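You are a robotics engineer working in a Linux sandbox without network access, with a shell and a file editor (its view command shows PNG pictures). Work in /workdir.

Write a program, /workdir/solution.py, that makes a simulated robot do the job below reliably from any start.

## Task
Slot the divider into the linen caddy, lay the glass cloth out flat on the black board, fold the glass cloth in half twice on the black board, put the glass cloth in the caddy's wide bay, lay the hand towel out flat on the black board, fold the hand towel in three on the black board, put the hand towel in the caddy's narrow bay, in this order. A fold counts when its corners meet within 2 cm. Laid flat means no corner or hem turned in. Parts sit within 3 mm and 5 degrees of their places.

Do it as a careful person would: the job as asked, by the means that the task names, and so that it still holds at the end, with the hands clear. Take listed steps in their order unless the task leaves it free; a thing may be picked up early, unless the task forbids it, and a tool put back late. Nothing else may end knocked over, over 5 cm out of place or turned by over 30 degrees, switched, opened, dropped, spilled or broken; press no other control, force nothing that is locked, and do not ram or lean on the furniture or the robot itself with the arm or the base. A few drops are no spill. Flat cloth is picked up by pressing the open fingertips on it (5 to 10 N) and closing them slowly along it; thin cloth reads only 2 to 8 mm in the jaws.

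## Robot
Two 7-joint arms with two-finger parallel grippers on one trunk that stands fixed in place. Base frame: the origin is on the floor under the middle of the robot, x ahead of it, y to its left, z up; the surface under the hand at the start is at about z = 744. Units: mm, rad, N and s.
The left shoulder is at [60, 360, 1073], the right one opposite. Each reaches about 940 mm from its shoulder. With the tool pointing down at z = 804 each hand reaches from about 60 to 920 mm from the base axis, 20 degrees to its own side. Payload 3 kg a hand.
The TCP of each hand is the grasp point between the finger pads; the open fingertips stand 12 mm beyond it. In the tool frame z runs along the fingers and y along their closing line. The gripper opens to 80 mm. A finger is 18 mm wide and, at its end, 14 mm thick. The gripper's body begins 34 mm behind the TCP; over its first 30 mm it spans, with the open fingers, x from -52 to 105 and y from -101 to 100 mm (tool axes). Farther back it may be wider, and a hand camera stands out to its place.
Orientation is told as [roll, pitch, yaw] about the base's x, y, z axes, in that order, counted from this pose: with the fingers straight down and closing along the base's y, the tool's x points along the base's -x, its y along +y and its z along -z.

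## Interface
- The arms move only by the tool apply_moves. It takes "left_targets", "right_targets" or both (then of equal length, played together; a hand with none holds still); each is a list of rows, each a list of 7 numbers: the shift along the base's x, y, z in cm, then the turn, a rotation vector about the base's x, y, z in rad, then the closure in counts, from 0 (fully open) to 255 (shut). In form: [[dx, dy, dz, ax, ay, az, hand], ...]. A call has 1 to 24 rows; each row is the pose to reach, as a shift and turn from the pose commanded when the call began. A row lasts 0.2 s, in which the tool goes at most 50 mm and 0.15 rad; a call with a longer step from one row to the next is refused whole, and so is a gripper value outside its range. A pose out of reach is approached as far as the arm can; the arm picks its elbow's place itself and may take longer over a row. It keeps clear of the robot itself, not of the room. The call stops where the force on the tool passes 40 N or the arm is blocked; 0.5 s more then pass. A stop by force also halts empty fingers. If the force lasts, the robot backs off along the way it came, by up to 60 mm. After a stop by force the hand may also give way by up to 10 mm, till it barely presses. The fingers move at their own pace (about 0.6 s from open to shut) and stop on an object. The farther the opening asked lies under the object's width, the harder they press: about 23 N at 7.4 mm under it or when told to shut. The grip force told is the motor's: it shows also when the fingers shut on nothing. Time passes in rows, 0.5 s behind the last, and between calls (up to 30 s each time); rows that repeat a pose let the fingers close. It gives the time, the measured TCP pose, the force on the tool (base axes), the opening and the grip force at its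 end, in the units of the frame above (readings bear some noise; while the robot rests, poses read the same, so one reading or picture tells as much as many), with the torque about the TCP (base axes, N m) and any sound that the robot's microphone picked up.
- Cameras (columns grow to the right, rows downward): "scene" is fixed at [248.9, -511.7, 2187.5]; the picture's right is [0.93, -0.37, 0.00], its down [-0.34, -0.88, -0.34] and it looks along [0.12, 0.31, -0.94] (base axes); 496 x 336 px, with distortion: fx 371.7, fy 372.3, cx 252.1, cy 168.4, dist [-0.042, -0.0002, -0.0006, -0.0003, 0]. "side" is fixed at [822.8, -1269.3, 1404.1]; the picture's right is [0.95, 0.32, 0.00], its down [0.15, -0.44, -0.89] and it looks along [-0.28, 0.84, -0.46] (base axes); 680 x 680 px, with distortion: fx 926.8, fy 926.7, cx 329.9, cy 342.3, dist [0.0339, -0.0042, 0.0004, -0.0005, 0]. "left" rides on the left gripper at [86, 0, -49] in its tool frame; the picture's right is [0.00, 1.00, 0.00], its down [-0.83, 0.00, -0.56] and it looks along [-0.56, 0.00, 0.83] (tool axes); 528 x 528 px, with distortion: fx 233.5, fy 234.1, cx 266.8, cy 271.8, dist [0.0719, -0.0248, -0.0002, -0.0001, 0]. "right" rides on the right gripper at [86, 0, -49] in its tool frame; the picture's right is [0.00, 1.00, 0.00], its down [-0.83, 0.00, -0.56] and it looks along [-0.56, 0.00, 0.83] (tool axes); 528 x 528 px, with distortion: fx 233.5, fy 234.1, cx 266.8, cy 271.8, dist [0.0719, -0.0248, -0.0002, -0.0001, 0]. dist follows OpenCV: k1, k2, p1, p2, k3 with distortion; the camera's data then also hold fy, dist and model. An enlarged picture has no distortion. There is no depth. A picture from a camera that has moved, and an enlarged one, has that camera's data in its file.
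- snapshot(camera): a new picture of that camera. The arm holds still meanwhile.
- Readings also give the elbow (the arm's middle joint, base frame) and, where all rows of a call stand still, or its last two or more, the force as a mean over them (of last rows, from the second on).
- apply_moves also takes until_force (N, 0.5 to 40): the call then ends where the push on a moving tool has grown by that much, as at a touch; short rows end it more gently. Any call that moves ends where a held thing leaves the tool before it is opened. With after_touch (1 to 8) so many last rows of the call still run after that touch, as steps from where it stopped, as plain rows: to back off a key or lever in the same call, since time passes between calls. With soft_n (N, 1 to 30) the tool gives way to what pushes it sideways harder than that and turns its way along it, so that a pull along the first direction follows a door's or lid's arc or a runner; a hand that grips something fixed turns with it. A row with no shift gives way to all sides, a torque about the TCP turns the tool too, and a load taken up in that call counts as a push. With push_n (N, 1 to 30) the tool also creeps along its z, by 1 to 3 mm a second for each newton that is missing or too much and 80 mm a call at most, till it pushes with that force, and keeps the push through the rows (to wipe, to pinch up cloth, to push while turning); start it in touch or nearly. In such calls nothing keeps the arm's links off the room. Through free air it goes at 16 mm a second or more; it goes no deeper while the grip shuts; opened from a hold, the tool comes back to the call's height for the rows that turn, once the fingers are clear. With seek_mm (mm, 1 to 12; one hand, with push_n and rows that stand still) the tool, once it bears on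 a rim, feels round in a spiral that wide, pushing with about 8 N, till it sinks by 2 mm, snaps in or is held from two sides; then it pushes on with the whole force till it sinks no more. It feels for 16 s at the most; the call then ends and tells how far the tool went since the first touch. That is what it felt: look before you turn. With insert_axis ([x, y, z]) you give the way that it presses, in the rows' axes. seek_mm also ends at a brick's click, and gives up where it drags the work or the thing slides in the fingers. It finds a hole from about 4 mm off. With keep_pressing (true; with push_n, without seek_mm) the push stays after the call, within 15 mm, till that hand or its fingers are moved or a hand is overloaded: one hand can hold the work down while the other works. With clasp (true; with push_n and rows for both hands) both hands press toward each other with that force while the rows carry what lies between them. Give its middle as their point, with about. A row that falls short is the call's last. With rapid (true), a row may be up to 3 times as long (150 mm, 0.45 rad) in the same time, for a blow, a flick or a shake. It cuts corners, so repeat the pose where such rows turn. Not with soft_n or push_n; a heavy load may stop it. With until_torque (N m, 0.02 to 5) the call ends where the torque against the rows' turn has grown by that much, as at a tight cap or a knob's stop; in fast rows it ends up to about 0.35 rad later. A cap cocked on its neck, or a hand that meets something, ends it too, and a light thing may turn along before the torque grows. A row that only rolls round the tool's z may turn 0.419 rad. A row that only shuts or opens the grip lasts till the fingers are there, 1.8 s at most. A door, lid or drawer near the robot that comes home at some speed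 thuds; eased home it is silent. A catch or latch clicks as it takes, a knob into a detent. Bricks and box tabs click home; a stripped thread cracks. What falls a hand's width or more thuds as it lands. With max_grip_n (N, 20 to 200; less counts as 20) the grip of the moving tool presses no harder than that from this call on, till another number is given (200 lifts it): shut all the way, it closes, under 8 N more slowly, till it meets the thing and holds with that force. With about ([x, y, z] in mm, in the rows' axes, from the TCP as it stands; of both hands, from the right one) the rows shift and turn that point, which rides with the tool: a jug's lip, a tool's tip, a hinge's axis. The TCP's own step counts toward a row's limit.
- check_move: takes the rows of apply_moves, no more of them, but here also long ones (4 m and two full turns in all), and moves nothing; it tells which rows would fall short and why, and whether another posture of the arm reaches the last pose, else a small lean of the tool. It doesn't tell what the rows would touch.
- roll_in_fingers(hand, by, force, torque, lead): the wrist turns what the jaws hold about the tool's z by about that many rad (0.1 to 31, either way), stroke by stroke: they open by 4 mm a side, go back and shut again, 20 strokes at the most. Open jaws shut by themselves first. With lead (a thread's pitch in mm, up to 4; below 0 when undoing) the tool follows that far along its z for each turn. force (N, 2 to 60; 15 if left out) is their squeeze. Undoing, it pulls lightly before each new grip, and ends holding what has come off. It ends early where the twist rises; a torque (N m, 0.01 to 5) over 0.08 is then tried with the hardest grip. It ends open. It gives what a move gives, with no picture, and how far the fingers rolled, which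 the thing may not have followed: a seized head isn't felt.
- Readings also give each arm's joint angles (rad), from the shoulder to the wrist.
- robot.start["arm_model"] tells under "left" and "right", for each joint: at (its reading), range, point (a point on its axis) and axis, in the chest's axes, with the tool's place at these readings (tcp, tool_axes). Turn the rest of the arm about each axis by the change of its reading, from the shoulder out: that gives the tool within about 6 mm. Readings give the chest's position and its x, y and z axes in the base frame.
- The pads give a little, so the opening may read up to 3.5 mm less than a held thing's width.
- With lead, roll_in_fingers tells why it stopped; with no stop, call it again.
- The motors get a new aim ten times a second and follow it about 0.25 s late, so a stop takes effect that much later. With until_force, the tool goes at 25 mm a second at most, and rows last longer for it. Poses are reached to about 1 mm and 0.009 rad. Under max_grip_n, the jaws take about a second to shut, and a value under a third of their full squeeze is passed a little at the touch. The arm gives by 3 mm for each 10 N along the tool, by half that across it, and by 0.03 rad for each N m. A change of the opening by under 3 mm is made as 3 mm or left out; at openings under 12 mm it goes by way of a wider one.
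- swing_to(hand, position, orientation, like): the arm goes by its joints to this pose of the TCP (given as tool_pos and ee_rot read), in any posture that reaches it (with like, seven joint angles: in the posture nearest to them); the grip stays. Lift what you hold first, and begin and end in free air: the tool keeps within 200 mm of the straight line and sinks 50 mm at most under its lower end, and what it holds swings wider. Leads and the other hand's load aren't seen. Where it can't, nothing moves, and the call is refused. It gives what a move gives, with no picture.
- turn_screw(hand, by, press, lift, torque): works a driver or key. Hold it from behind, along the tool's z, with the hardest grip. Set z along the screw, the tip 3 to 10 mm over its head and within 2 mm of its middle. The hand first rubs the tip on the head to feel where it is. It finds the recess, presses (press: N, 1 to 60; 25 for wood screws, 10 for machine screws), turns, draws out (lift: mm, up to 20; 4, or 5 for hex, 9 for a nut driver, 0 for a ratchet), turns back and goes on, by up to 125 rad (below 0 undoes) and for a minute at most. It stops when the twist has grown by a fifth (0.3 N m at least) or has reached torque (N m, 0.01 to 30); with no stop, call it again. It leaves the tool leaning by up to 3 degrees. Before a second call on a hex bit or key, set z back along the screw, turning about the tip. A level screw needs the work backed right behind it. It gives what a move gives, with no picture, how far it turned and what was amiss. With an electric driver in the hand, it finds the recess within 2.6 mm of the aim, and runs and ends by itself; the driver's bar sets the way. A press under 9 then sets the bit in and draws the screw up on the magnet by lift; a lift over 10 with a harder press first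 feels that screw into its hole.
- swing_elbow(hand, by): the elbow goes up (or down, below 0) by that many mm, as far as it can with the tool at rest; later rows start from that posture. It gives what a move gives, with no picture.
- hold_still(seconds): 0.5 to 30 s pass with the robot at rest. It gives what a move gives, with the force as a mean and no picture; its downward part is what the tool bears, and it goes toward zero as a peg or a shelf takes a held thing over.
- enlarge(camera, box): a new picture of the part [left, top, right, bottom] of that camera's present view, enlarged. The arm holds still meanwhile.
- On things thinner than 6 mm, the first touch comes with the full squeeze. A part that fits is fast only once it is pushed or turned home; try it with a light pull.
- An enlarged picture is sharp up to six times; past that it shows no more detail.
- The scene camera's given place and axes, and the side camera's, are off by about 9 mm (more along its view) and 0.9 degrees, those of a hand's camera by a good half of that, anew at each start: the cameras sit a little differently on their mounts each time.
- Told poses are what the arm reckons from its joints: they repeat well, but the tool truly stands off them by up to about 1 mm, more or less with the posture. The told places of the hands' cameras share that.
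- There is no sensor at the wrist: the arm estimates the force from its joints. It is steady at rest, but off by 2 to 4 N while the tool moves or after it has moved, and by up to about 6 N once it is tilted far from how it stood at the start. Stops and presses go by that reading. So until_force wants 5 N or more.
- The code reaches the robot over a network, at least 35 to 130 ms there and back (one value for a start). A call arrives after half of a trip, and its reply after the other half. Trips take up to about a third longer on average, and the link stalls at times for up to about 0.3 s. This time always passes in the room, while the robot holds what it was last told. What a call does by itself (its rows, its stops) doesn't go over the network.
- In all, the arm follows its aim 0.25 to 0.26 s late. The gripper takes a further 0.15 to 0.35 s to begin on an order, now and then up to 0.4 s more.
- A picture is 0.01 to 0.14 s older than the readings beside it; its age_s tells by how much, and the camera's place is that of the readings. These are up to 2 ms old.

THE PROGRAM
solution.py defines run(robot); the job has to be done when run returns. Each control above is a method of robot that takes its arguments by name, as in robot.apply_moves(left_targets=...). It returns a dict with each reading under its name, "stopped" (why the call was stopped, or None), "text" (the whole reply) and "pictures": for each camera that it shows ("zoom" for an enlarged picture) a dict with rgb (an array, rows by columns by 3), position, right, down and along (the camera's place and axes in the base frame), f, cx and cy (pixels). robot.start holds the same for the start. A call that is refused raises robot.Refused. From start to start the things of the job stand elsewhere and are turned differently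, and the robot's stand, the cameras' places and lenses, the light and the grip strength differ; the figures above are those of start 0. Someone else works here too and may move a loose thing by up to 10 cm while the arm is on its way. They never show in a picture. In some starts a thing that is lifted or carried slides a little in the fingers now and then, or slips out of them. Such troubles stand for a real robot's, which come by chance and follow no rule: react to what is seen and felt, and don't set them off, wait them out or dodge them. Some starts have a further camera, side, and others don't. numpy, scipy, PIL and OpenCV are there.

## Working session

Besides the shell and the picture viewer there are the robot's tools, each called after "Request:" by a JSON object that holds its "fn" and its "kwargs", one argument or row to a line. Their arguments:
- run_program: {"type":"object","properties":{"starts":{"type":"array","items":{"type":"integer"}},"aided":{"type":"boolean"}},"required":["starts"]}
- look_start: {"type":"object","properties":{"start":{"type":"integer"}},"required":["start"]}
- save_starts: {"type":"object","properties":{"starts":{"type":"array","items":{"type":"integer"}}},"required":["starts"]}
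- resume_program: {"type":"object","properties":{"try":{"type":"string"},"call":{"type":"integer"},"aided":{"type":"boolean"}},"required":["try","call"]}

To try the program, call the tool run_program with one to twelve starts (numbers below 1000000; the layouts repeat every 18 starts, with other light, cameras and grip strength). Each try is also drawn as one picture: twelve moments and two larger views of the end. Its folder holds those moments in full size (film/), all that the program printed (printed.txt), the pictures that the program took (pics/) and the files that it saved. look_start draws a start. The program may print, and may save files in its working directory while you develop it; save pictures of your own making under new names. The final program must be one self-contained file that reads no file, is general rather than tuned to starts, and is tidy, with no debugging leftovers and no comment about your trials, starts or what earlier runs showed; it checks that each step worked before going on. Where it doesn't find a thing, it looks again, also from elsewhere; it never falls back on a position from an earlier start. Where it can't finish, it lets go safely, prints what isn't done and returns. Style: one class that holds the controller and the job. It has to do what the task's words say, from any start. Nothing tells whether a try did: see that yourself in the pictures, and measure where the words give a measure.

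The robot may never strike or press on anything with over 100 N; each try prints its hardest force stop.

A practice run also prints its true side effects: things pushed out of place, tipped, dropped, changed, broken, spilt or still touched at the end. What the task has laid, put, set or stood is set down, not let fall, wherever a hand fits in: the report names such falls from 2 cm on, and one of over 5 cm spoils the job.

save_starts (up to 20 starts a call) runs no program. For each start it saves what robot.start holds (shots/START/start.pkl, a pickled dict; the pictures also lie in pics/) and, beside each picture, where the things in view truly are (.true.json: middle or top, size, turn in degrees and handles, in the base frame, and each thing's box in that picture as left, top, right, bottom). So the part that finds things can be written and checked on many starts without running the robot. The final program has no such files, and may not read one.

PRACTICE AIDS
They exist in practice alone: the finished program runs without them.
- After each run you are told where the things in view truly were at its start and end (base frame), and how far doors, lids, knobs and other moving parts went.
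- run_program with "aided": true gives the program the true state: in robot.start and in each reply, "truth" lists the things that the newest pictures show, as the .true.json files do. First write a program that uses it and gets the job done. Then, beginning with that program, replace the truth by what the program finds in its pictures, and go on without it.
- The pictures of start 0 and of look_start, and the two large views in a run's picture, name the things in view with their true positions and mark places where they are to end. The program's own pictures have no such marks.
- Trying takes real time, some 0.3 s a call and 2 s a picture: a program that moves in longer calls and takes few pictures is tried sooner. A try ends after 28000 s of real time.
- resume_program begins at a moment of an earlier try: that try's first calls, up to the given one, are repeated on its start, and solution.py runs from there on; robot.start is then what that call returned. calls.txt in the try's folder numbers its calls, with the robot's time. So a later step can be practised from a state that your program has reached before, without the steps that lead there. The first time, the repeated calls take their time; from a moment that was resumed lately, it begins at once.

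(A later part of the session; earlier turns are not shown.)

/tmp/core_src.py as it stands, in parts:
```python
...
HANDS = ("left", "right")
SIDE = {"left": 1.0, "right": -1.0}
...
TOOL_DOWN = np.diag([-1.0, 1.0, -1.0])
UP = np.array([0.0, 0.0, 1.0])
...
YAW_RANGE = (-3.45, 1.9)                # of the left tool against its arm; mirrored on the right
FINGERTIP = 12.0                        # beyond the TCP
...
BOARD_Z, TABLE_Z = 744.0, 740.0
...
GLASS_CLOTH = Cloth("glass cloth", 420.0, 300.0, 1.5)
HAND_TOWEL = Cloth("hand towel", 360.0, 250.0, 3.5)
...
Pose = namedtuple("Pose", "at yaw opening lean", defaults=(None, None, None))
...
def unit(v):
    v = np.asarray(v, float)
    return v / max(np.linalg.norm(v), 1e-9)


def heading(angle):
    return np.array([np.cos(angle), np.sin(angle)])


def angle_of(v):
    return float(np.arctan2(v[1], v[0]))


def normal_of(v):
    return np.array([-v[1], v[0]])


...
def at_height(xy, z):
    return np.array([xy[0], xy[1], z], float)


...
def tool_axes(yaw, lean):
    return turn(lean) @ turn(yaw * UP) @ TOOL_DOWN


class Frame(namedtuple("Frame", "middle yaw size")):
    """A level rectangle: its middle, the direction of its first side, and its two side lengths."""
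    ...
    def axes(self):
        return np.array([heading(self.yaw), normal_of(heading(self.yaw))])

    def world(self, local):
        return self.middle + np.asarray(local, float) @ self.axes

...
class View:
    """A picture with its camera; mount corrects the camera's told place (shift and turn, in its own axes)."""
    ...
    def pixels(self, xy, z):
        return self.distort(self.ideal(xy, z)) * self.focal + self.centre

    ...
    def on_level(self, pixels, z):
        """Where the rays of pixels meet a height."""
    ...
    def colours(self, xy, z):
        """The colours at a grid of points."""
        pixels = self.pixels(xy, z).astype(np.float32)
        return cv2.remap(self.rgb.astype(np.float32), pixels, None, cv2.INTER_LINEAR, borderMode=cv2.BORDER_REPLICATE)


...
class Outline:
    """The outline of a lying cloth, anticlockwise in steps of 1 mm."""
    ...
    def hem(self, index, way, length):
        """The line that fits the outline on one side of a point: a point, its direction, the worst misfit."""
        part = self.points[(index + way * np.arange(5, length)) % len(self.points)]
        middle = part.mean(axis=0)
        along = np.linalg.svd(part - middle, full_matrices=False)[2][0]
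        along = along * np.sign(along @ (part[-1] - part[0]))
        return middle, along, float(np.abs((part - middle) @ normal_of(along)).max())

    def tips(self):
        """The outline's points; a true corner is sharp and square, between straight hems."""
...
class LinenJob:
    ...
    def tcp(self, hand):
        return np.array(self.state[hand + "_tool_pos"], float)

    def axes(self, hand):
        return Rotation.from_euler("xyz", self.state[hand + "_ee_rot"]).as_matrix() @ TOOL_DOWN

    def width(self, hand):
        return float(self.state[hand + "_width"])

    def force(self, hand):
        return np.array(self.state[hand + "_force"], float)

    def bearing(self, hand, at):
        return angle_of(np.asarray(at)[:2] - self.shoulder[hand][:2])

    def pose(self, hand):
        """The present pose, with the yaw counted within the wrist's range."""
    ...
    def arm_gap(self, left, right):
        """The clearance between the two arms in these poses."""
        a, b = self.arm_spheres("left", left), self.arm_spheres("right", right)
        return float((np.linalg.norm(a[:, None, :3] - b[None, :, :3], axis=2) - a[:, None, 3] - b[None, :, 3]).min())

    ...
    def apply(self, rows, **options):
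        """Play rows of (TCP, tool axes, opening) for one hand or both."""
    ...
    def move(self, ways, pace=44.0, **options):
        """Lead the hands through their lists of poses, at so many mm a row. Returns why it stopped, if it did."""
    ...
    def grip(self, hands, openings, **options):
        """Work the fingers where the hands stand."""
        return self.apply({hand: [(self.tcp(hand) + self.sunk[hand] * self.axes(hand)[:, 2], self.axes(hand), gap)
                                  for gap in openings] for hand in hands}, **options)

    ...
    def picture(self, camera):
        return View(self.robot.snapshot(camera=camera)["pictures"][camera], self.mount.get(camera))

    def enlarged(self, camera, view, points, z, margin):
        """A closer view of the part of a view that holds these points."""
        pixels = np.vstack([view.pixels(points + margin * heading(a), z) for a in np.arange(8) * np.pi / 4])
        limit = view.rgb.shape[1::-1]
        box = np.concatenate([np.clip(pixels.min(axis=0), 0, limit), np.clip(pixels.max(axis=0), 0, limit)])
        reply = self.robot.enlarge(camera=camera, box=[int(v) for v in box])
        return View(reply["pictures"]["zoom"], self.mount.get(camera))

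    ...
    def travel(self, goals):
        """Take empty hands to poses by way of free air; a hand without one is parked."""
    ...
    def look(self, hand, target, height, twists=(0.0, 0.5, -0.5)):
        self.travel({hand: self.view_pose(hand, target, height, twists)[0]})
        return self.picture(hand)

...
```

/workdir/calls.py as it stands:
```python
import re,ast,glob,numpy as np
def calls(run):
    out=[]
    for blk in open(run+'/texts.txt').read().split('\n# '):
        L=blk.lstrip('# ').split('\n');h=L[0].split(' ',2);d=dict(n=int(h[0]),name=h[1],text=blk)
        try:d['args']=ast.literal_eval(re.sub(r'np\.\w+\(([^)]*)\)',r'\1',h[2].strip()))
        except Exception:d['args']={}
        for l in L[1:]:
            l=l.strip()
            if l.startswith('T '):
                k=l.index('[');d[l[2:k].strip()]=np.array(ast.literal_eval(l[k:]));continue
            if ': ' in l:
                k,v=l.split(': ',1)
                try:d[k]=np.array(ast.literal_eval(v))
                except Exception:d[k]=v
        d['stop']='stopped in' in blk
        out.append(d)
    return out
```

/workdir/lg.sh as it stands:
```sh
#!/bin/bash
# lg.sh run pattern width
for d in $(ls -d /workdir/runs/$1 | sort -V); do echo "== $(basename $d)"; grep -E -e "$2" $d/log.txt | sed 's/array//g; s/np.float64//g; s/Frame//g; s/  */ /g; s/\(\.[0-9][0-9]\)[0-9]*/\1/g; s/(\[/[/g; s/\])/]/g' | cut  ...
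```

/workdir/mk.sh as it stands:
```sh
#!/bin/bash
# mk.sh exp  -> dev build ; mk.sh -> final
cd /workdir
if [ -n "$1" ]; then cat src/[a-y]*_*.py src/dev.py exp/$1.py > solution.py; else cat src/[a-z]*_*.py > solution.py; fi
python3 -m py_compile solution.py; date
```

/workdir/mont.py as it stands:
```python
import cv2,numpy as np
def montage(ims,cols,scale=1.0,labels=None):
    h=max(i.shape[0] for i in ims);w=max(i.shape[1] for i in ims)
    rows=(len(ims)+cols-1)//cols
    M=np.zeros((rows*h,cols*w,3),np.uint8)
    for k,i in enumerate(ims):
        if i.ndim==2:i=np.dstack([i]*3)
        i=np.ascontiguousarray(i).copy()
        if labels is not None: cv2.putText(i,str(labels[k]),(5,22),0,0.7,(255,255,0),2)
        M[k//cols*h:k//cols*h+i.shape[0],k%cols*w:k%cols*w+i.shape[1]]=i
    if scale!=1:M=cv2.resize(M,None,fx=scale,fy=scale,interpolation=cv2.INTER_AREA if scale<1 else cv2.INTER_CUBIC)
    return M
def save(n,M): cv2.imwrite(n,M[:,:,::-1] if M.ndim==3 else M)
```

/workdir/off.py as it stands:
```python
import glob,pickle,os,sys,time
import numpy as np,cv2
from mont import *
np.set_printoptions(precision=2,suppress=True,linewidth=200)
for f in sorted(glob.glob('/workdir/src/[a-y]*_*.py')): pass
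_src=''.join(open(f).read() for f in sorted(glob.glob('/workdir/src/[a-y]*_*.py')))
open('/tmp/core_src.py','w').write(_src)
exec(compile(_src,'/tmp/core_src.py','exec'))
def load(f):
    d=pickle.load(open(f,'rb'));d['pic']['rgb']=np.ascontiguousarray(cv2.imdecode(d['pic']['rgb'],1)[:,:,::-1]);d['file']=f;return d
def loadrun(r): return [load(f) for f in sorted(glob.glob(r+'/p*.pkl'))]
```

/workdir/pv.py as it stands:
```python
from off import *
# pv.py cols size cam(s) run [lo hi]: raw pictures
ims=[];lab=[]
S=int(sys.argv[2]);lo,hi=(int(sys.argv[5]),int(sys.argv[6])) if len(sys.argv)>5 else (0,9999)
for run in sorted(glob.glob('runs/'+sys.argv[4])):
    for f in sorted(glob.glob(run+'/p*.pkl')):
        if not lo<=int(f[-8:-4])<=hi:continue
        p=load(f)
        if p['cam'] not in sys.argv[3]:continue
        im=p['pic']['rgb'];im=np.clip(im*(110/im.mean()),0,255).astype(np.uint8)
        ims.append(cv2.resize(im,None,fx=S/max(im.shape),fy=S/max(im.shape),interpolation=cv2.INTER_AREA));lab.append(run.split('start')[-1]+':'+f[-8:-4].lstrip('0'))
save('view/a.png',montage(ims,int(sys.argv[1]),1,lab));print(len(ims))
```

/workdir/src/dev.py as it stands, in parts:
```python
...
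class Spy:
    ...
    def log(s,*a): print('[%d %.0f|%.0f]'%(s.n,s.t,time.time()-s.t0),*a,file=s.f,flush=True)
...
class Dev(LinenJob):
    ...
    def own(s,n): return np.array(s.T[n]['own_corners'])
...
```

View /workdir/view/a.png

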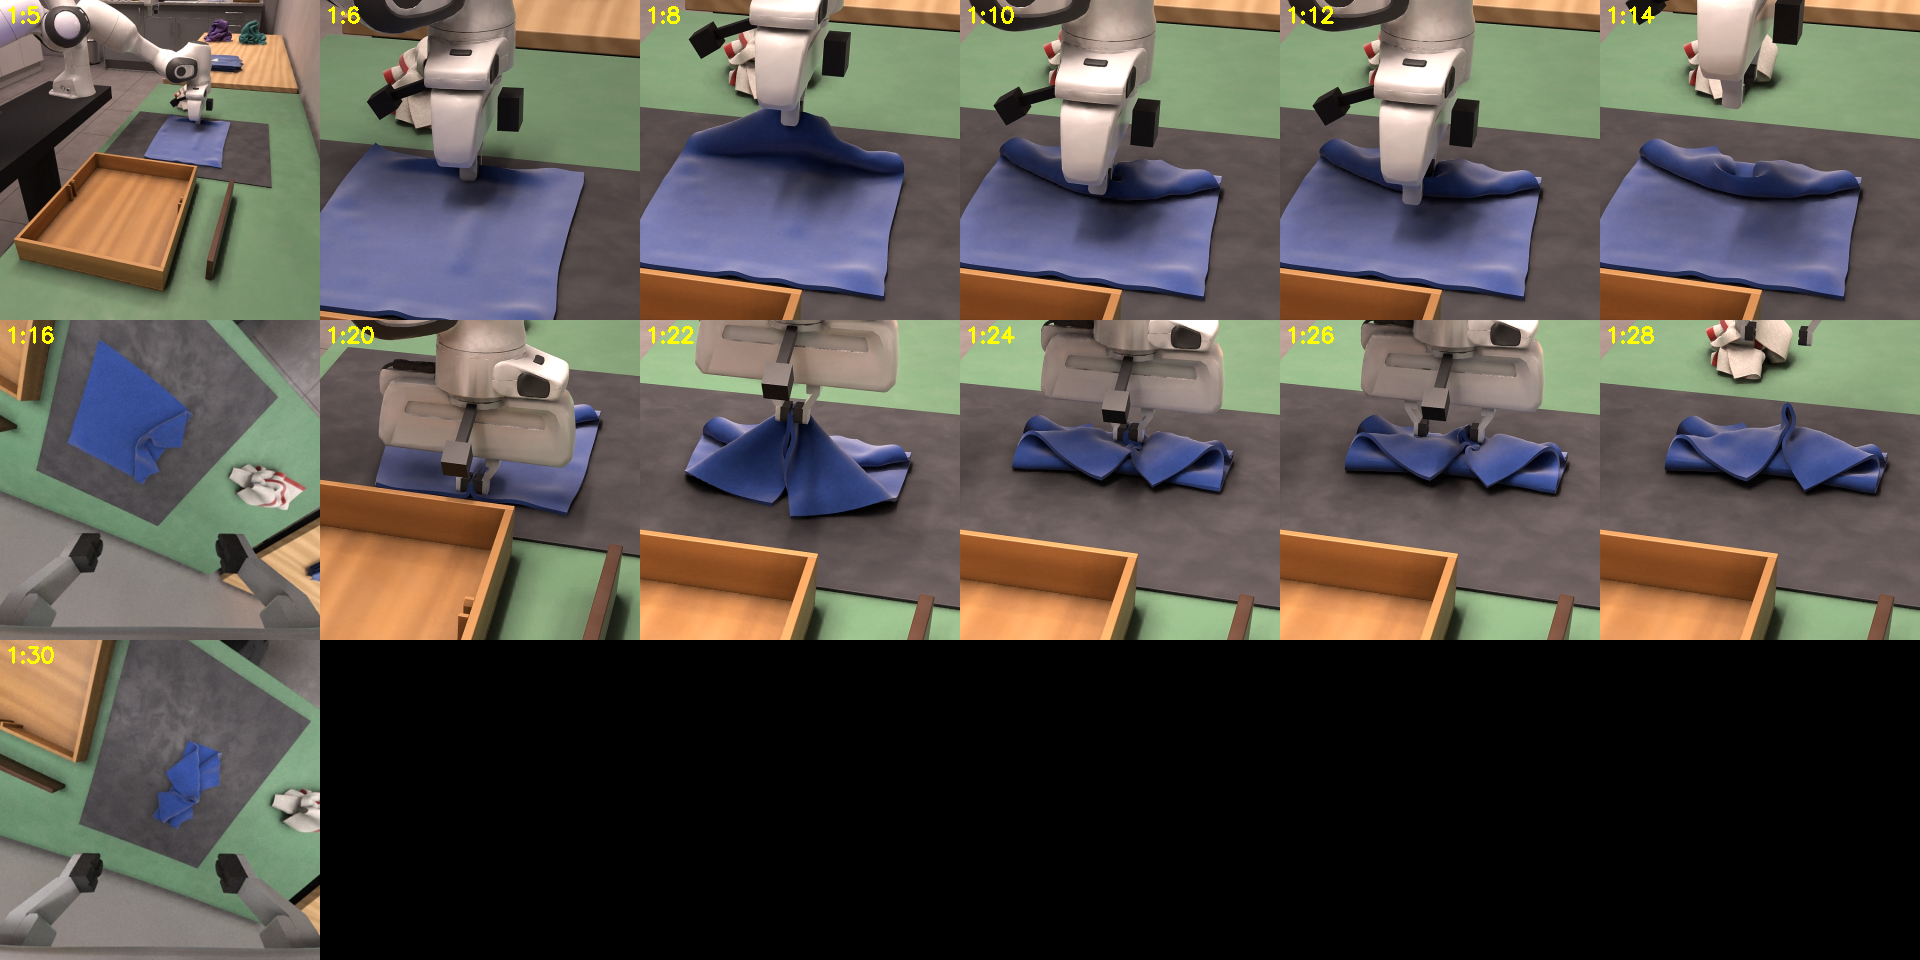

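```bash
cd /workdir; cat > exp/e6.py <<'EOF'
VAR=0
VARS=[dict(psi=90,a=13,b=24,op=40,dyaw=0,p0=0,p1=0,zr=16),
      dict(psi=45,a=20,b=20,op=40,dyaw=0,p0=0,p1=0,zr=16),
      dict(psi=0,a=24,b=13,op=40,dyaw=0,p0=.5,p1=-.5,zr=16),
      dict(psi=45,a=20,b=20,op=40,dyaw=1.5,p0=0,p1=0,zr=16)]
class Exp(Dev):
    cur='hand towel'
    def shot(s,tag):
        s.log(tag,*[(s.tcp(h),s.width(h),s.force(h)) for h in HANDS])
        if not hasattr(s,'sv'): s.sv=s.picture('side')
        if tag!='off': s.foc=s.tcp('right')
        s.enlarged('side',s.sv,np.array([s.foc[:2]]),s.foc[2]-20,80)
        s.log('   ',s.own(s.cur).astype(int).tolist())
    def fold2(s,C,d,T,psi,a,b,op,dyaw,p0,p1,zr):
        e=unit(C['left']-C['right']);ps={};drift={}
        for h in HANDS:
            inn=-SIDE[h]*e
            xy=C[h]+a*inn+b*d
            closing=np.cos(np.radians(psi))*inn-np.sin(np.radians(psi))*d
            # camera outward
            yaws=s.yaws(h,xy,angle_of(closing)-np.pi/2)
            sg=np.sign(inn[0]*d[1]-inn[1]*d[0])
            yaw=max(yaws,key=lambda y:heading(y-sg*dyaw/2)@inn+.3*heading(y)[0]-5*(not YAW_RANGE[0]<SIDE[h]*(y-sg*dyaw-s.bearing(h,xy))<YAW_RANGE[1]))
            lean=at_height(-normal_of(d)*p0,0)
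            at=at_height(xy,BOARD_Z+3.5+9*abs(np.sin(p0)))-FINGERTIP*tool_axes(yaw,lean)[:,2]
            ps[h]=Pose(at,yaw,op,lean);drift[h]=(at_height(closing*op/2*np.cos(np.radians(psi)),0),xy,-sg*dyaw)
        s.log('gap',s.arm_gap(ps['left'],ps['right']),ps)
        s.travel({h:p._replace(at=p.at+70*UP) for h,p in ps.items()})
        s.move({h:[p._replace(at=p.at+15*UP),p._replace(at=p.at+3*UP)] for h,p in ps.items()},30.)
        push=6.5+np.mean([s.force(h)[2] for h in HANDS])
        st=s.apply({h:[(s.tcp(h)+drift[h][0]*(1-g/op),s.axes(h),g) for g in [op]*4+[op*.75,op*.5,0,0]] for h in HANDS},push_n=float(push))
        if st: s.grip(HANDS,[0.])
        s.shot('pinched')
        R=T/2-b-15
        def way(ts):
            return {h:[Pose(at_height(drift[h][1]+d*(T-2*b)*(1-np.cos(np.pi*t))/2,747+zr*t+(R-zr*t)*np.sin(np.pi*t))-FINGERTIP*tool_axes(0,at_height(-normal_of(d)*(p0+t*(p1-p0)),0))[:,2],ps[h].yaw+t*drift[h][2],None,at_height(-normal_of(d)*(p0+t*(p1-p0)),0)) for t in ts] for h in HANDS}
        s.move(way([.15,.3,.5]),20.);s.shot('top')
        s.move(way([.7,.85,1]),20.);s.shot('down')
        s.grip(HANDS,[20.,50.]);s.shot('open')
        s.move({h:[Pose(s.tcp(h)+at_height(10*d,25),None,None,s.pose(h).lean),Pose(s.tcp(h)+at_height(25*d,110),None,None,s.pose(h).lean)] for h in HANDS})
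        s.shot('off')
        c=(C['left']+C['right'])/2+d*T*.75
        v=s.look('right',c,400);s.enlarged('right',v,np.array([c]),750,200);s.log('   ',s.own(s.cur).astype(int).tolist())
    def main(s):
        s.board=Frame(np.array([675.,-22]),0.,np.array([520.,440]));s.caddy=Frame(s.board.world((-95,-433)),0.,np.array([306.,374]));s.table=Frame(s.board.world((55,-58)),0.,np.array([690.,1400]))
        P=s.own(s.cur)[:,:2];s.log(VARS[VAR])
        s.fold2({'left':P[3],'right':P[0]},np.array([-1.,0]),230.,**VARS[VAR])
EOF
cat > v.sh <<'EOF'
#!/bin/bash
sed -i "s/^VAR=.*/VAR=$2/" exp/$1.py; ./mk.sh $1
EOF
chmod +x v.sh; ./v.sh e6 0
```

```text
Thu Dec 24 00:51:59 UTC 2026
```

Request:
{"fn": "resume_program", "kwargs": {
  "try": "006_start1",
  "call": 76,
  "aided": true
}}

```text
start 1: the program ran to its end; ended at 159 s after 16 calls; force stops 0; side effects: none; picture: runs/009_start1/film.png
truly, at the start (base frame, mm): divider middle [819.0, -449.0, 766.0], turned -4.0 degrees; glass cloth middle [584.0, 359.0, 769.0], its own corners [[599.0, 344.0, 741.0], [591.0, 248.0, 748.0], [627.0, 354.0, 741.0], [517.0, 497.0, 741.0]], 17% lying open; black board top [675.0, -22.0, 744.0], turned -90.0 degrees; caddy's wide bay top [580.0, -536.0, 746.0], turned -90.0 degrees; hand towel middle [802.0, 304.0, 761.0], its own corners [[829.0, 296.0, 743.0], [851.0, 204.0, 771.0], [877.0, 267.0, 758.0], [822.0, 449.0, 749.0]], 32% lying open; caddy's narrow bay top [580.0, -351.0, 746.0], turned -90.0 degrees; linen caddy middle [580.0, -455.0, 767.0], turned -90.0 degrees
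truly, at the end (base frame, mm): divider middle [819.0, -449.0, 766.0], turned -4.0 degrees; glass cloth middle [584.0, 359.0, 769.0], its own corners [[599.0, 344.0, 741.0], [591.0, 248.0, 748.0], [627.0, 354.0, 741.0], [517.0, 497.0, 741.0]], 17% lying open; black board top [675.0, -22.0, 744.0], turned -90.0 degrees; caddy's wide bay top [580.0, -536.0, 746.0], turned -90.0 degrees; hand towel middle [611.0, -14.0, 751.0], its own corners [[537.0, -181.0, 749.0], [570.0, -195.0, 751.0], [564.0, 161.0, 753.0], [545.0, 157.0, 765.0]], 51% lying open; caddy's narrow bay top [580.0, -351.0, 746.0], turned -90.0 degrees
```

```bash
cd /workdir; ./lg.sh '009*' . 220; python3 pv.py 7 280 side,right 009_start1 5 999
```

```text
== 009_start1
[0 142|0] {'psi': 90, 'a': 13, 'b': 24, 'op': 40, 'dyaw': 0, 'p0': 0, 'p1': 0, 'zr': 16}
[0 142|0] gap 213.00 {'left': Pose(at=[769.1, 143. , 759.5], yaw=(-1.57), opening=40, lean=[0., 0., 0.]), 'right': Pose(at=[ 770.9, -174. , 759.5], yaw=(1.57), opening=40, lean=[0., 0., 0.])}
[3 149|19] pinched ([770.1, 142.8, 759.8], 4.3, [-1.5, -0.1, 5.6]) ([ 772.2, -173.4, 760.2], 3.6, [0.4, 0.2, 6.9])
[5 149|23] [[774, -185, 745], [571, -195, 752], [568, 161, 756], [784, 154, 746]]
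[6 152|34] top ([677.1, 143.8, 831.4], 4.0, [ 1.7, 0. , -1.3]) ([ 679.3, -174.8, 832.6], 3.6, [0.8, 0.2, 0.1])
[7 152|36] [[680, -187, 816], [570, -194, 752], [565, 160, 758], [688, 149, 806]]
[8 154|45] down ([587.5, 142.2, 776.2], 4.0, [ 1.5, 2.1, -0.7]) ([ 588.7, -174. , 775.6], 3.6, [-1. , -2.2, 0.9])
[9 154|46] [[590, -186, 758], [570, -194, 752], [565, 161, 756], [602, 148, 758]]
[10 155|53] open ([587.5, 142.3, 775.7], 50.2, [ 3. , 2.1, -0.3]) ([ 588.9, -173.9, 775.7], 49.5, [-1.1, -2.4, 0.7])
[11 155|54] [[614, -174, 759], [570, -194, 752], [566, 161, 757], [570, 145, 789]]
[12 157|59] off ([562.2, 142.6, 885.6], 50.2, [ 1.8, 1.9, -1.8]) ([ 563.4, -173.5, 885.5], 49.5, [0.9, 0.7, 0.4])
[13 157|61] [[537, -181, 749], [570, -195, 751], [564, 161, 753], [545, 157, 764]]
[16 159|67] [[537, -181, 749], [570, -195, 751], [564, 161, 753], [545, 157, 765]]
[16 159|67] END
7
```

View /workdir/view/a.png

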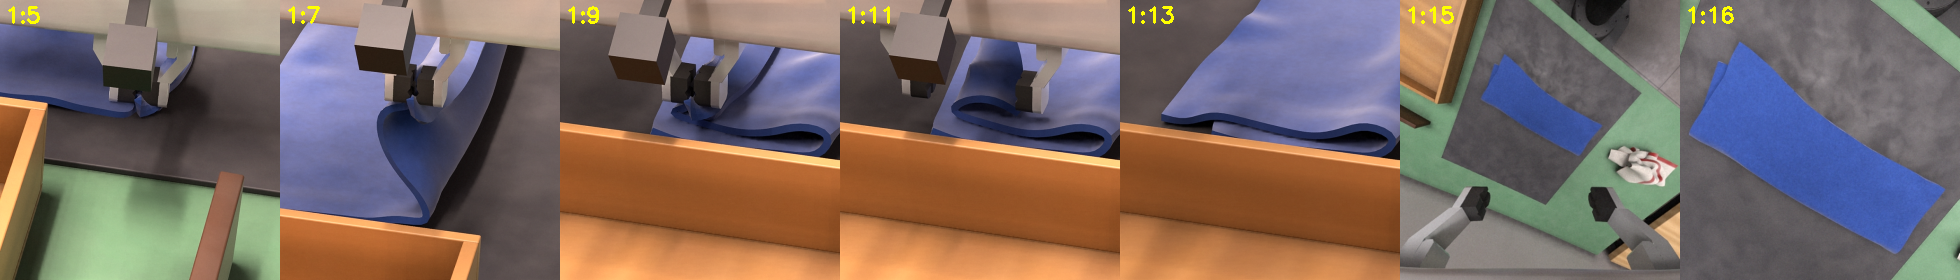

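```bash
cd /workdir; ls runs/009_start1/film; python3 - <<'EOF'
from off import *
a=cv2.imread('start0/pics/000_scene.png')[:,:,::-1]
f=sorted(glob.glob('runs/009_start1/film/*'))
b=cv2.imread(f[4])[:,:,::-1];print(b.shape)
a=cv2.resize(a[20:260,100:380],None,fx=2.5,fy=2.5,interpolation=cv2.INTER_CUBIC)
c=load('runs/009_start1/p0004.pkl')['pic']['rgb'][:400,100:]
save('view/a.png',montage([a,c],2))
EOF
```

```text
00_141s.png
01_141s.png
02_149s.png
03_149s.png
04_149s.png
05_149s.png
06_159s.png
07_159s.png
08_159s.png
09_159s.png
10_159s.png
11_159s.png
(400, 640, 3)
```

View /workdir/view/a.png

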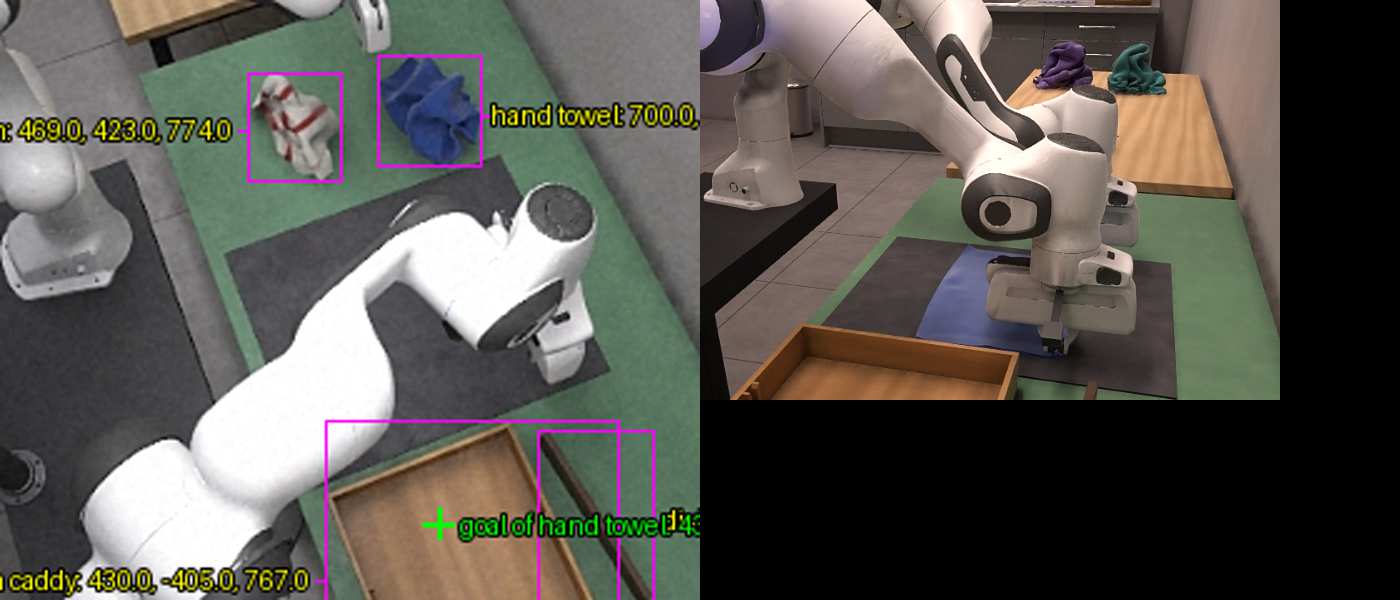

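```bash
cd /workdir
cat > t5.py <<'EOF'
from off import *
def trace(view,a,b,z):
    L=np.linalg.norm(b-a);e=unit(b-a);n=normal_of(e)
    s=np.arange(0,L,3.0);o=np.arange(-45,45.1,1.0)
    fine=np.arange(-1,len(s)*3-1)
    xy=a+fine[:,None,None]*e+o[None,:,None]*n
    I=np.log(view.colours(xy,z)[...,2]+8)
    g=np.abs(ndimage.gaussian_filter(I,(2.0,1.0),order=(0,1)))[1::3]
    ev=np.clip(g/0.03,0,1)
    cost=1-ev-0.3*np.clip(g/.2,0,1)
    acc=cost[0]+np.where(np.abs(o)<8,0,99);back=[]
    for row in cost[1:]:
        opts=np.stack([np.r_[99,acc[:-1]]+.12,acc,np.r_[acc[1:],99]+.12]);back.append(opts.argmin(0)-1);acc=opts.min(0)+row
    k=int(np.argmin(acc+np.where(np.abs(o)<8,0,99)));path=[k]
    for bk in back[::-1]: k+=bk[k];path.append(k)
    path=np.array(path[::-1]);E=ev[np.arange(len(path)),path]
    return a+s[:,None]*e+o[path][:,None]*n,E
ims=[];lab=[]
for run in sorted(glob.glob('runs/006*')):
  for df in sorted(glob.glob(run+'/d*_look.pkl')):
    d=pickle.load(open(df,'rb'));p=load(run+'/p%04d.pkl'%d['n']);v=View(p['pic'],p['extra']['mount'][p['cam']])
    cloth=GLASS_CLOTH if d['cloth'][0]=='g' else HAND_TOWEL._replace(long=350,short=240)
    O=Outline(d['outline'],True);T=O.tips()
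    C=np.array([v.on_level(v.pixels(np.array(c[:2]),c[2]),746) for c in d['truth']['own_corners']])
    nm=lambda t:'ABCD'[np.argmin(np.linalg.norm(C-t.at,axis=1))] if np.linalg.norm(C-t.at,axis=1).min()<22 else '-'
    def ang(t):
        i=np.argmin(np.linalg.norm(O.points-t.at,axis=1));return np.degrees(np.arccos(O.hem(i,-1,50)[1]@O.hem(i,1,50)[1]))
    out=[]
    for i,a in enumerate(T):
        for b in T[:i]:
            L=np.linalg.norm(a.at-b.at)
            for side in(cloth.short,cloth.long):
                if -45<L-side<22 and max(ang(a),ang(b))<118:
                    P,E=trace(v,a.at,b.at,746);miss=3*(E<.6).sum()
                    true=nm(a)+nm(b) in 'ABCDADCBA'
                    if miss<25 or true: out.append('%s%s%s %s%+d m%d a%d/%d t%.1f/%.1f'%('*' if true else '',nm(a),nm(b),'SL'[side==cloth.long],L-side,miss,ang(a),ang(b),a.trust,b.trust))
    if out:print(run[14:],d['n'],' | '.join(out))
EOF
python3 t5.py
```

```text
0 34 -B S-21 m9 a116/58 t0.1/0.1
0 50 *AD L-35 m42 a31/90 t0.1/0.9 | -A L-19 m6 a91/31 t0.2/0.1
0 61 *AD L-29 m54 a30/80 t0.1/0.7 | -A L-17 m24 a92/30 t0.3/0.1
0 88 *BC L+11 m0 a93/87 t0.9/0.9 | *DC S-15 m9 a39/87 t0.1/0.9
1 32 *AB S+8 m0 a91/74 t0.9/0.9 | *DA L-16 m0 a46/91 t0.1/0.9
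1 47 *AB S+3 m0 a63/92 t0.1/0.7 | *DA L-11 m0 a35/63 t0.1/0.1
1 61 *AB S+4 m0 a50/93 t0.1/0.7 | *DA L-2 m0 a72/50 t0.2/0.1
1 76 *AB S+1 m0 a84/93 t0.3/0.7 | *DA L-6 m0 a88/84 t0.8/0.3 | *CB L+11 m0 a92/93 t0.9/0.7 | *CD S+2 m0 a92/88 t0.9/0.8
14 37 -- S-16 m0 a100/71 t0.5/0.3
14 47 -A L-31 m18 a92/86 t0.1/0.9 | -- S-21 m0 a92/85 t0.1/0.6 | D- S-11 m18 a98/85 t0.1/0.6
17 21 -- S-39 m0 a111/93 t0.1/0.4
17 32 *DA L-12 m48 a58/90 t0.1/0.9
17 47 *AB S-6 m0 a54/52 t0.1/0.1 | *DA L-12 m72 a41/54 t0.1/0.1
17 62 *AB S+1 m0 a46/52 t0.1/0.1 | *DA L-10 m69 a38/46 t0.1/0.1
17 77 *AB S+5 m0 a59/91 t0.1/0.9 | *DA L-5 m0 a90/59 t0.9/0.1 | *CB L+11 m0 a92/91 t0.9/0.9 | *CD S+7 m0 a92/90 t0.9/0.9
2 48 -- L-5 m21 a59/98 t0.3/0.4 | -A L+6 m0 a59/42 t0.3/0.1
2 63 *AD L-29 m90 a40/71 t0.1/0.8 | *CD S-10 m3 a34/71 t0.1/0.8 | *CB L+16 m9 a34/93 t0.1/0.9
2 74 *AD L-37 m129 a45/66 t0.1/0.6 | *CD S-9 m0 a37/66 t0.1/0.6 | *CB L+12 m0 a37/95 t0.1/0.9
2 85 -C L-17 m18 a93/85 t0.1/0.9 | -C L-7 m12 a93/85 t0.1/0.9 | -A S-43 m12 a93/88 t0.1/0.9
3 32 *DA L-18 m138 a48/91 t0.1/0.9 | *DC S+1 m0 a48/81 t0.1/0.9
3 47 *AB S+0 m0 a56/50 t0.1/0.1 | *DA L-9 m0 a29/56 t0.1/0.1
3 61 *AB S+3 m0 a62/52 t0.2/0.2 | *DA L-8 m0 a34/62 t0.1/0.2
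3 75 *AB S+4 m0 a81/59 t0.9/0.5 | *DA L-11 m0 a47/81 t0.5/0.9 | *DA L-9 m0 a40/81 t0.2/0.9
3 89 *AB S+5 m0 a80/60 t0.9/0.5 | *DA L-19 m0 a34/80 t0.1/0.9
4 42 -- S-34 m12 a58/99 t0.1/0.7
4 58 -- L-26 m12 a65/83 t0.4/0.1 | -- L-41 m0 a65/95 t0.4/0.1 | *AB S-7 m66 a56/111 t0.3/0.1 | A- L-33 m21 a56/95 t0.3/0.1 | -- S-5 m6 a97/83 t0.9/0.1 | -- S-7 m24 a97/95 t0.9/0.1
4 74 *AB S+8 m0 a73/89 t0.7/0.9
4 84 *AB S-1 m63 a73/88 t0.1/0.9 | *AB S-2 m9 a65/88 t0.3/0.9
5 21 *DC S-24 m33 a90/97 t0.9/0.7
5 32 D- L+8 m21 a39/97 t0.1/0.4 | *DA L-2 m0 a39/90 t0.1/0.9
5 43 *DA L-7 m0 a43/79 t0.1/0.8
5 54 D- S+10 m0 a84/114 t0.8/0.1
5 79 *BC L+0 m207 a53/93 t0.1/0.9 | *BA S-6 m0 a53/92 t0.1/0.9 | *DC S-21 m21 a49/93 t0.1/0.9 | *DA L-1 m33 a49/92 t0.1/0.9 | *DC S-26 m0 a43/93 t0.2/0.9 | *DA L+0 m0 a43/92 t0.2/0.9
6 34 B- S+15 m18 a55/110 t0.1/0.6 | *BA S-43 m0 a55/89 t0.1/0.9 | D- S-10 m15 a66/110 t0.8/0.6 | *DA L-21 m39 a66/89 t0.8/0.9
6 64 *DA L-4 m3 a3/33 t0.1/0.1
7 21 -- S-39 m0 a115/100 t0.1/0.1
7 46 *BC L-11 m135 a48/94 t0.1/0.9 | *BA S-3 m0 a48/92 t0.1/0.9 | *DC S-2 m0 a46/94 t0.1/0.9 | *DA L+3 m0 a46/92 t0.1/0.9
7 61 -B L-25 m0 a82/50 t0.3/0.1
7 75 -- L-27 m15 a62/97 t0.1/0.3 | D- S-41 m0 a76/62 t0.9/0.1
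8 39 -- S-27 m24 a107/78 t0.1/0.9 | -- S-10 m15 a107/76 t0.1/0.6
8 50 -- S-3 m0 a88/93 t0.1/0.9 | -- S+4 m12 a79/93 t0.1/0.9 | A- L+12 m15 a60/88 t0.1/0.1 | A- L+7 m6 a60/79 t0.1/0.1
8 61 A- L+18 m0 a38/78 t0.1/0.1 | -- S-4 m9 a115/106 t0.1/0.2
8 72 *DA L-23 m24 a99/31 t0.9/0.2
9 21 -- S-43 m0 a108/102 t0.2/0.3
9 32 *DC S+2 m0 a96/89 t0.9/0.9 | -- S-1 m0 a101/103 t0.4/0.9 | *BC S-20 m165 a89/89 t0.9/0.9
9 46 *BA S+9 m0 a90/88 t0.9/0.9 | *DA L-5 m0 a57/88 t0.2/0.9
9 60 *AB S+2 m0 a83/92 t0.9/0.9 | *DA L+0 m0 a86/83 t0.9/0.9 | *CB L+6 m0 a95/92 t0.8/0.9 | *CD S-5 m0 a95/86 t0.8/0.9
9 70 *AB S+10 m0 a90/87 t0.9/0.9 | *DA L+9 m0 a89/90 t0.9/0.9 | *CB L+3 m0 a52/87 t0.1/0.9 | *CD S-41 m36 a52/89 t0.1/0.9
9 80 *DA L-1 m0 a87/34 t0.8/0.1 | *CB L+8 m0 a84/89 t0.9/0.9 | *CD S+9 m0 a84/87 t0.9/0.8
```

```bash
cd /workdir; tail -n 16 runs/006_start14/log.txt | grep -E "File|Trouble"; cat > t6.py <<'EOF'
from calls import *
import pickle
np.set_printoptions(precision=2,suppress=True,linewidth=200)
C=[c for c in calls('runs/006_start14') if c['name']=='apply_moves']
for c in C[-7:]:
    print(c['n'],*[(c[h+'_tool_pos'].astype(int),c[h+'_ee_rot'],c[h+'_joint angles']) for h in('right',)], c['args'].get('right_targets'))
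print(C[-1]['text'][:1500])
s=pickle.load(open('shots/0/start.pkl','rb'));print(s['arm_model']['right'])
for h in('left','right'):
    Q=np.array([c[h+'_joint angles'] for r in glob.glob('runs/006*') for c in calls(r) if c['name']=='apply_moves'])
    print(h,np.percentile(Q,[0,2,50,98,100],axis=0))
EOF
python3 t6.py | sed 's/array//g'
```

```text
  File "solution.py", line 944, in spread
  File "solution.py", line 882, in hang_out
  File "solution.py", line 735, in pinch
  File "solution.py", line 645, in travel
  File "solution.py", line 574, in go
    raise Trouble("a move ended early: %s" % stopped)
<run_path>.Trouble: a move ended early: fell short
51 (([ 733, -358,  858]), ([ 0.  , -0.  , -0.67]), ([ 0.78,  0.95, -0.96,  1.66,  0.9 ,  1.03,  0.18])) (3, [0.0, 0.0, 10.21, 0.0, -0.0, -0.0, 255.0])
52 (([ 343, -132, 1249]), ([0.  , 0.  , 0.01]), ([ 2.5 ,  1.02, -2.41,  2.13,  0.63,  1.84, -0.03])) (16, [-38.93, 22.54, 39.2, -0.0, 0.0, 0.67, 255.0])
53 (([ 702, -557,  772]), ([ 0.  ,  0.  , -0.97]), ([ 0.47,  1.16, -0.95,  1.61,  1.1 ,  1.  ,  0.12])) (20, [35.94, -42.46, -47.72, -0.0, 0.0, -0.98, 255.0])
54 (([ 703, -556,  772]), ([ 0.  ,  0.01, -0.97]), ([ 0.47,  1.16, -0.95,  1.6 ,  1.1 ,  1.  ,  0.12])) (2, [0.0, 0.0, 0.0, 0.0, 0.0, 0.0, 112.0])
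55 (([ 712, -568,  882]), ([ 0.  , -0.01, -0.97]), ([ 0.52,  1.03, -1.1 ,  1.59,  0.99,  1.15,  0.16])) (3, [0.97, -1.15, 11.0, -0.0, -0.0, -0.0, 112.0])
56 (([ 622, -402, 1140]), ([-0.01,  0.34, -0.07]), ([ 0.9 ,  0.57, -1.29,  1.5 ,  0.43,  1.81, -0.33])) (4, [-9.04, 16.77, 25.72, 0.18, 0.32, 0.89, 0.0])
59 (([ 701, -538,  914]), ([-0.02,  0.03, -0.85]), ([ 0.35,  0.7 , -0.76,  1.68,  0.55,  1.03,  0.26])) (11, [8.74, -15.28, -31.23, -0.17, -0.31, -0.86, 102.0])
59 apply_moves {'rapid': True, 'left_targets': (11, [17.78, -96.33, -25.01, -0.14, -0.28, -0.95, 102.0]), 'right_targets': (11, [8.74, -15.28, -31.23, -0.17, -0.31, -0.86, 102.0])} 
 time_s: 134.4
left_tool_pos: [509.8, -220.8, 910.8]
left_ee_rot: [0.005, 0.0, -0.843]
left_force: [0.6, -0.9, 0.2]
left_ft_torque: [-0.02, 0.16, 0.13]
left_width: 47.8
left_finger_force: 0.0
left_joint angles: [0.408, 0.902, 0.731, 1.339, -0.623, 1.134, 0.37]
left_elbow: [301.1, 195.9, 1220.9]
left hand out of reach, approached as far as the arm can: row 9 (row 9: the arm would meet the other arm; short by 14.0 mm and 0.017 rad)
right_tool_pos: [701.6, -538.7, 914.9]
right_ee_rot: [-0.018, 0.033, -0.85]
right_force: [-0.2, 0.4, 0.5]
right_ft_torque: [0.05, -0.04, 0.05]
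right_width: 48.1
right_finger_force: 0.1
right_joint angles: [0.354, 0.698, -0.756, 1.677, 0.545, 1.028, 0.258]
right_elbow: [313.0, -325.9, 1276.1]
left joints allow a turn about the tool's z of: [4.189, -1.92]
right joints allow a turn about the tool's z of: [1.92, -4.189]
chest position: [0.0, -0.1, 1073.1]
chest axes: [[1.0, 0.0, 0.0], [0.0, 1.0, 0.0], [0.0, 0.0, 1.0]]
T glass cloth [[514.0, -310.0, 745.0], [537.0, -402.0, 764.0], [724.0, -536.0, 745.0], [556.0, -368.0, 776.0]]
T hand towel [[706.0, 40.0, 743.0], [715.0, -52.0, 774.0], [757.0, 6.0, 755.0], [732.0, 156.0, 743.0]]

{'at': [0.28484, 0.00995, 0.06929, 2.00957, 0.0, 1.12312, 0.35483], 'range': [[-2.86234, 2.86234], [-1.72788, 1.72788], [-2.86234, 2.86234], [0.10472, 3.03687], [-2.86234, 2.86234], [-0.57596, 3.12414], [-3.64774, 2.07694]], 'point': [[60.0, -360.0, 0.0], [60.0, -360.0, 0.0], [63.0, -359.1, 316.0], [140.4, -330.5, 315.2], [498.5, -198.1, 222.9], [498.5, -198.1, 222.9], [580.9, -167.5, 115.8]], 'axis': [[0.0, 0.0, 1.0], [-0.281, 0.9597, 0.0], [0.0096, 0.0028, 1.0], [-0.3467, 0.938, 0.0007], [0.845, 0.3127, -0.4339], [-0.3467, 0.938, 0.0008], [-0.0013, 0.0003, -1.0]], 'slides': [False, False, False, False, False, False, False], 'tcp': [580.7, -167.5, 15.8], 'tool_axes': [[-1.0, 0.0008, 0.0013], [0.0008, 1.0, 0.0003], [-0.0013, 0.0003, -1.0]]}
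left [[-2.37 -1.12 -0.86  0.83 -1.36  0.01 -3.13]
 [-2.37 -0.66 -0.76  0.9  -1.06  0.16 -2.64]
 [ 0.15  0.43  0.07  2.13 -0.11  1.01 -0.59]
 [ 0.9   1.4   2.1   2.73  0.3   1.78  0.93]
 [ 1.2   1.4   2.4   2.86  0.85  1.93  1.16]]
right [[-2.78 -1.4  -2.68  0.86 -1.36  0.12 -2.75]
 [-2.59 -1.18 -1.    1.04 -1.06  0.3  -2.19]
 [-0.04 -0.1  -0.01  2.08 -0.04  1.04 -0.73]
 [ 1.12  1.14  2.34  2.73  1.22  1.81  1.06]
 [ 2.66  1.27  2.45  2.9   1.54  2.18  1.33]]
```

```bash
cd /workdir; cat > t7.py <<'EOF'
from calls import *
from off import *
def swivel(c,h):
    sh=np.array([60,360*SIDE[h],1073.]);ax=Rotation.from_euler('xyz',c[h+'_ee_rot']).as_matrix()@TOOL_DOWN
    fl=c[h+'_tool_pos']-207*ax[:,2];n=unit(np.cross(UP,fl-sh));return (c[h+'_elbow']-sh)@n
for r in(14,4,0,9):
    C=[c for c in calls('runs/006_start%d'%r) if c['name']=='apply_moves']
    for h in HANDS: print(r,h,' '.join('%d'%swivel(c,h) for c in C[::2]))
import re
for r in sorted(glob.glob('runs/006*')):
    for m in re.findall(r'.*out of reach.*',open(r+'/texts.txt').read()): print(r,m[:200])
EOF
python3 t7.py
```

```text
14 left 176 124 25 26 26 39 68 70 64 71 -41 70 62 65 67 -45 -45 -44 -44 -44
14 right -38 -38 0 -7 -81 4 8 -202 -249 -139 -21 -46 -94 -98 91 155 149 243 165 111
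4 left 80 57 77 77 79 4 8 10 -5 69 69 69 69 69 30 31 -18 33 32 49 29 31 -30 53 38 16 77 63 73 12 11 11
4 right 25 25 -48 -108 44 133 142 141 119 162 173 150 149 89 143 145 231 195 189 71 229 226 197 101 99 91 151 144 151 88 157 127
0 left 62 -21 53 51 52 0 3 1 7 0 -1 -5 -37 -44 17 -5 -21 -24 -18 -23 -10 -22 -15 -38 -1 -31 -43 33 51 -43 -21 -37 -47 70 76 -64
0 right -92 -92 -15 -41 -88 -86 -86 -86 -86 -86 -17 -18 1 -1 16 -90 9 12 10 9 -90 -91 -91 -91 -91 10 10 -21 0 22 -88 8 16 0 10 5
9 left 123 40 144 144 142 147 147 147 147 147 -8 -8 -5 -8 -6 -4 -2 -5 -2 -10 138 0 2 3 132 -12 -11 -9 124 -14 -6 -1 -13 -9
9 right 21 20 -46 -116 58 -111 -107 -64 -85 -47 -99 -89 122 -98 -81 -25 -53 69 62 -53 -7 -28 -18 -32 -32 -104 -98 -101 -30 -46 -32 43 -32 -29
runs/006_start14 left hand out of reach, approached as far as the arm can: row 9 (row 9: the arm would meet the other arm; short by 14.0 mm and 0.017 rad)
runs/006_start8 left hand out of reach, approached as far as the arm can: row 13 (row 13: the arm would meet the other arm; short by 5.0 mm and 0.017 rad)
```

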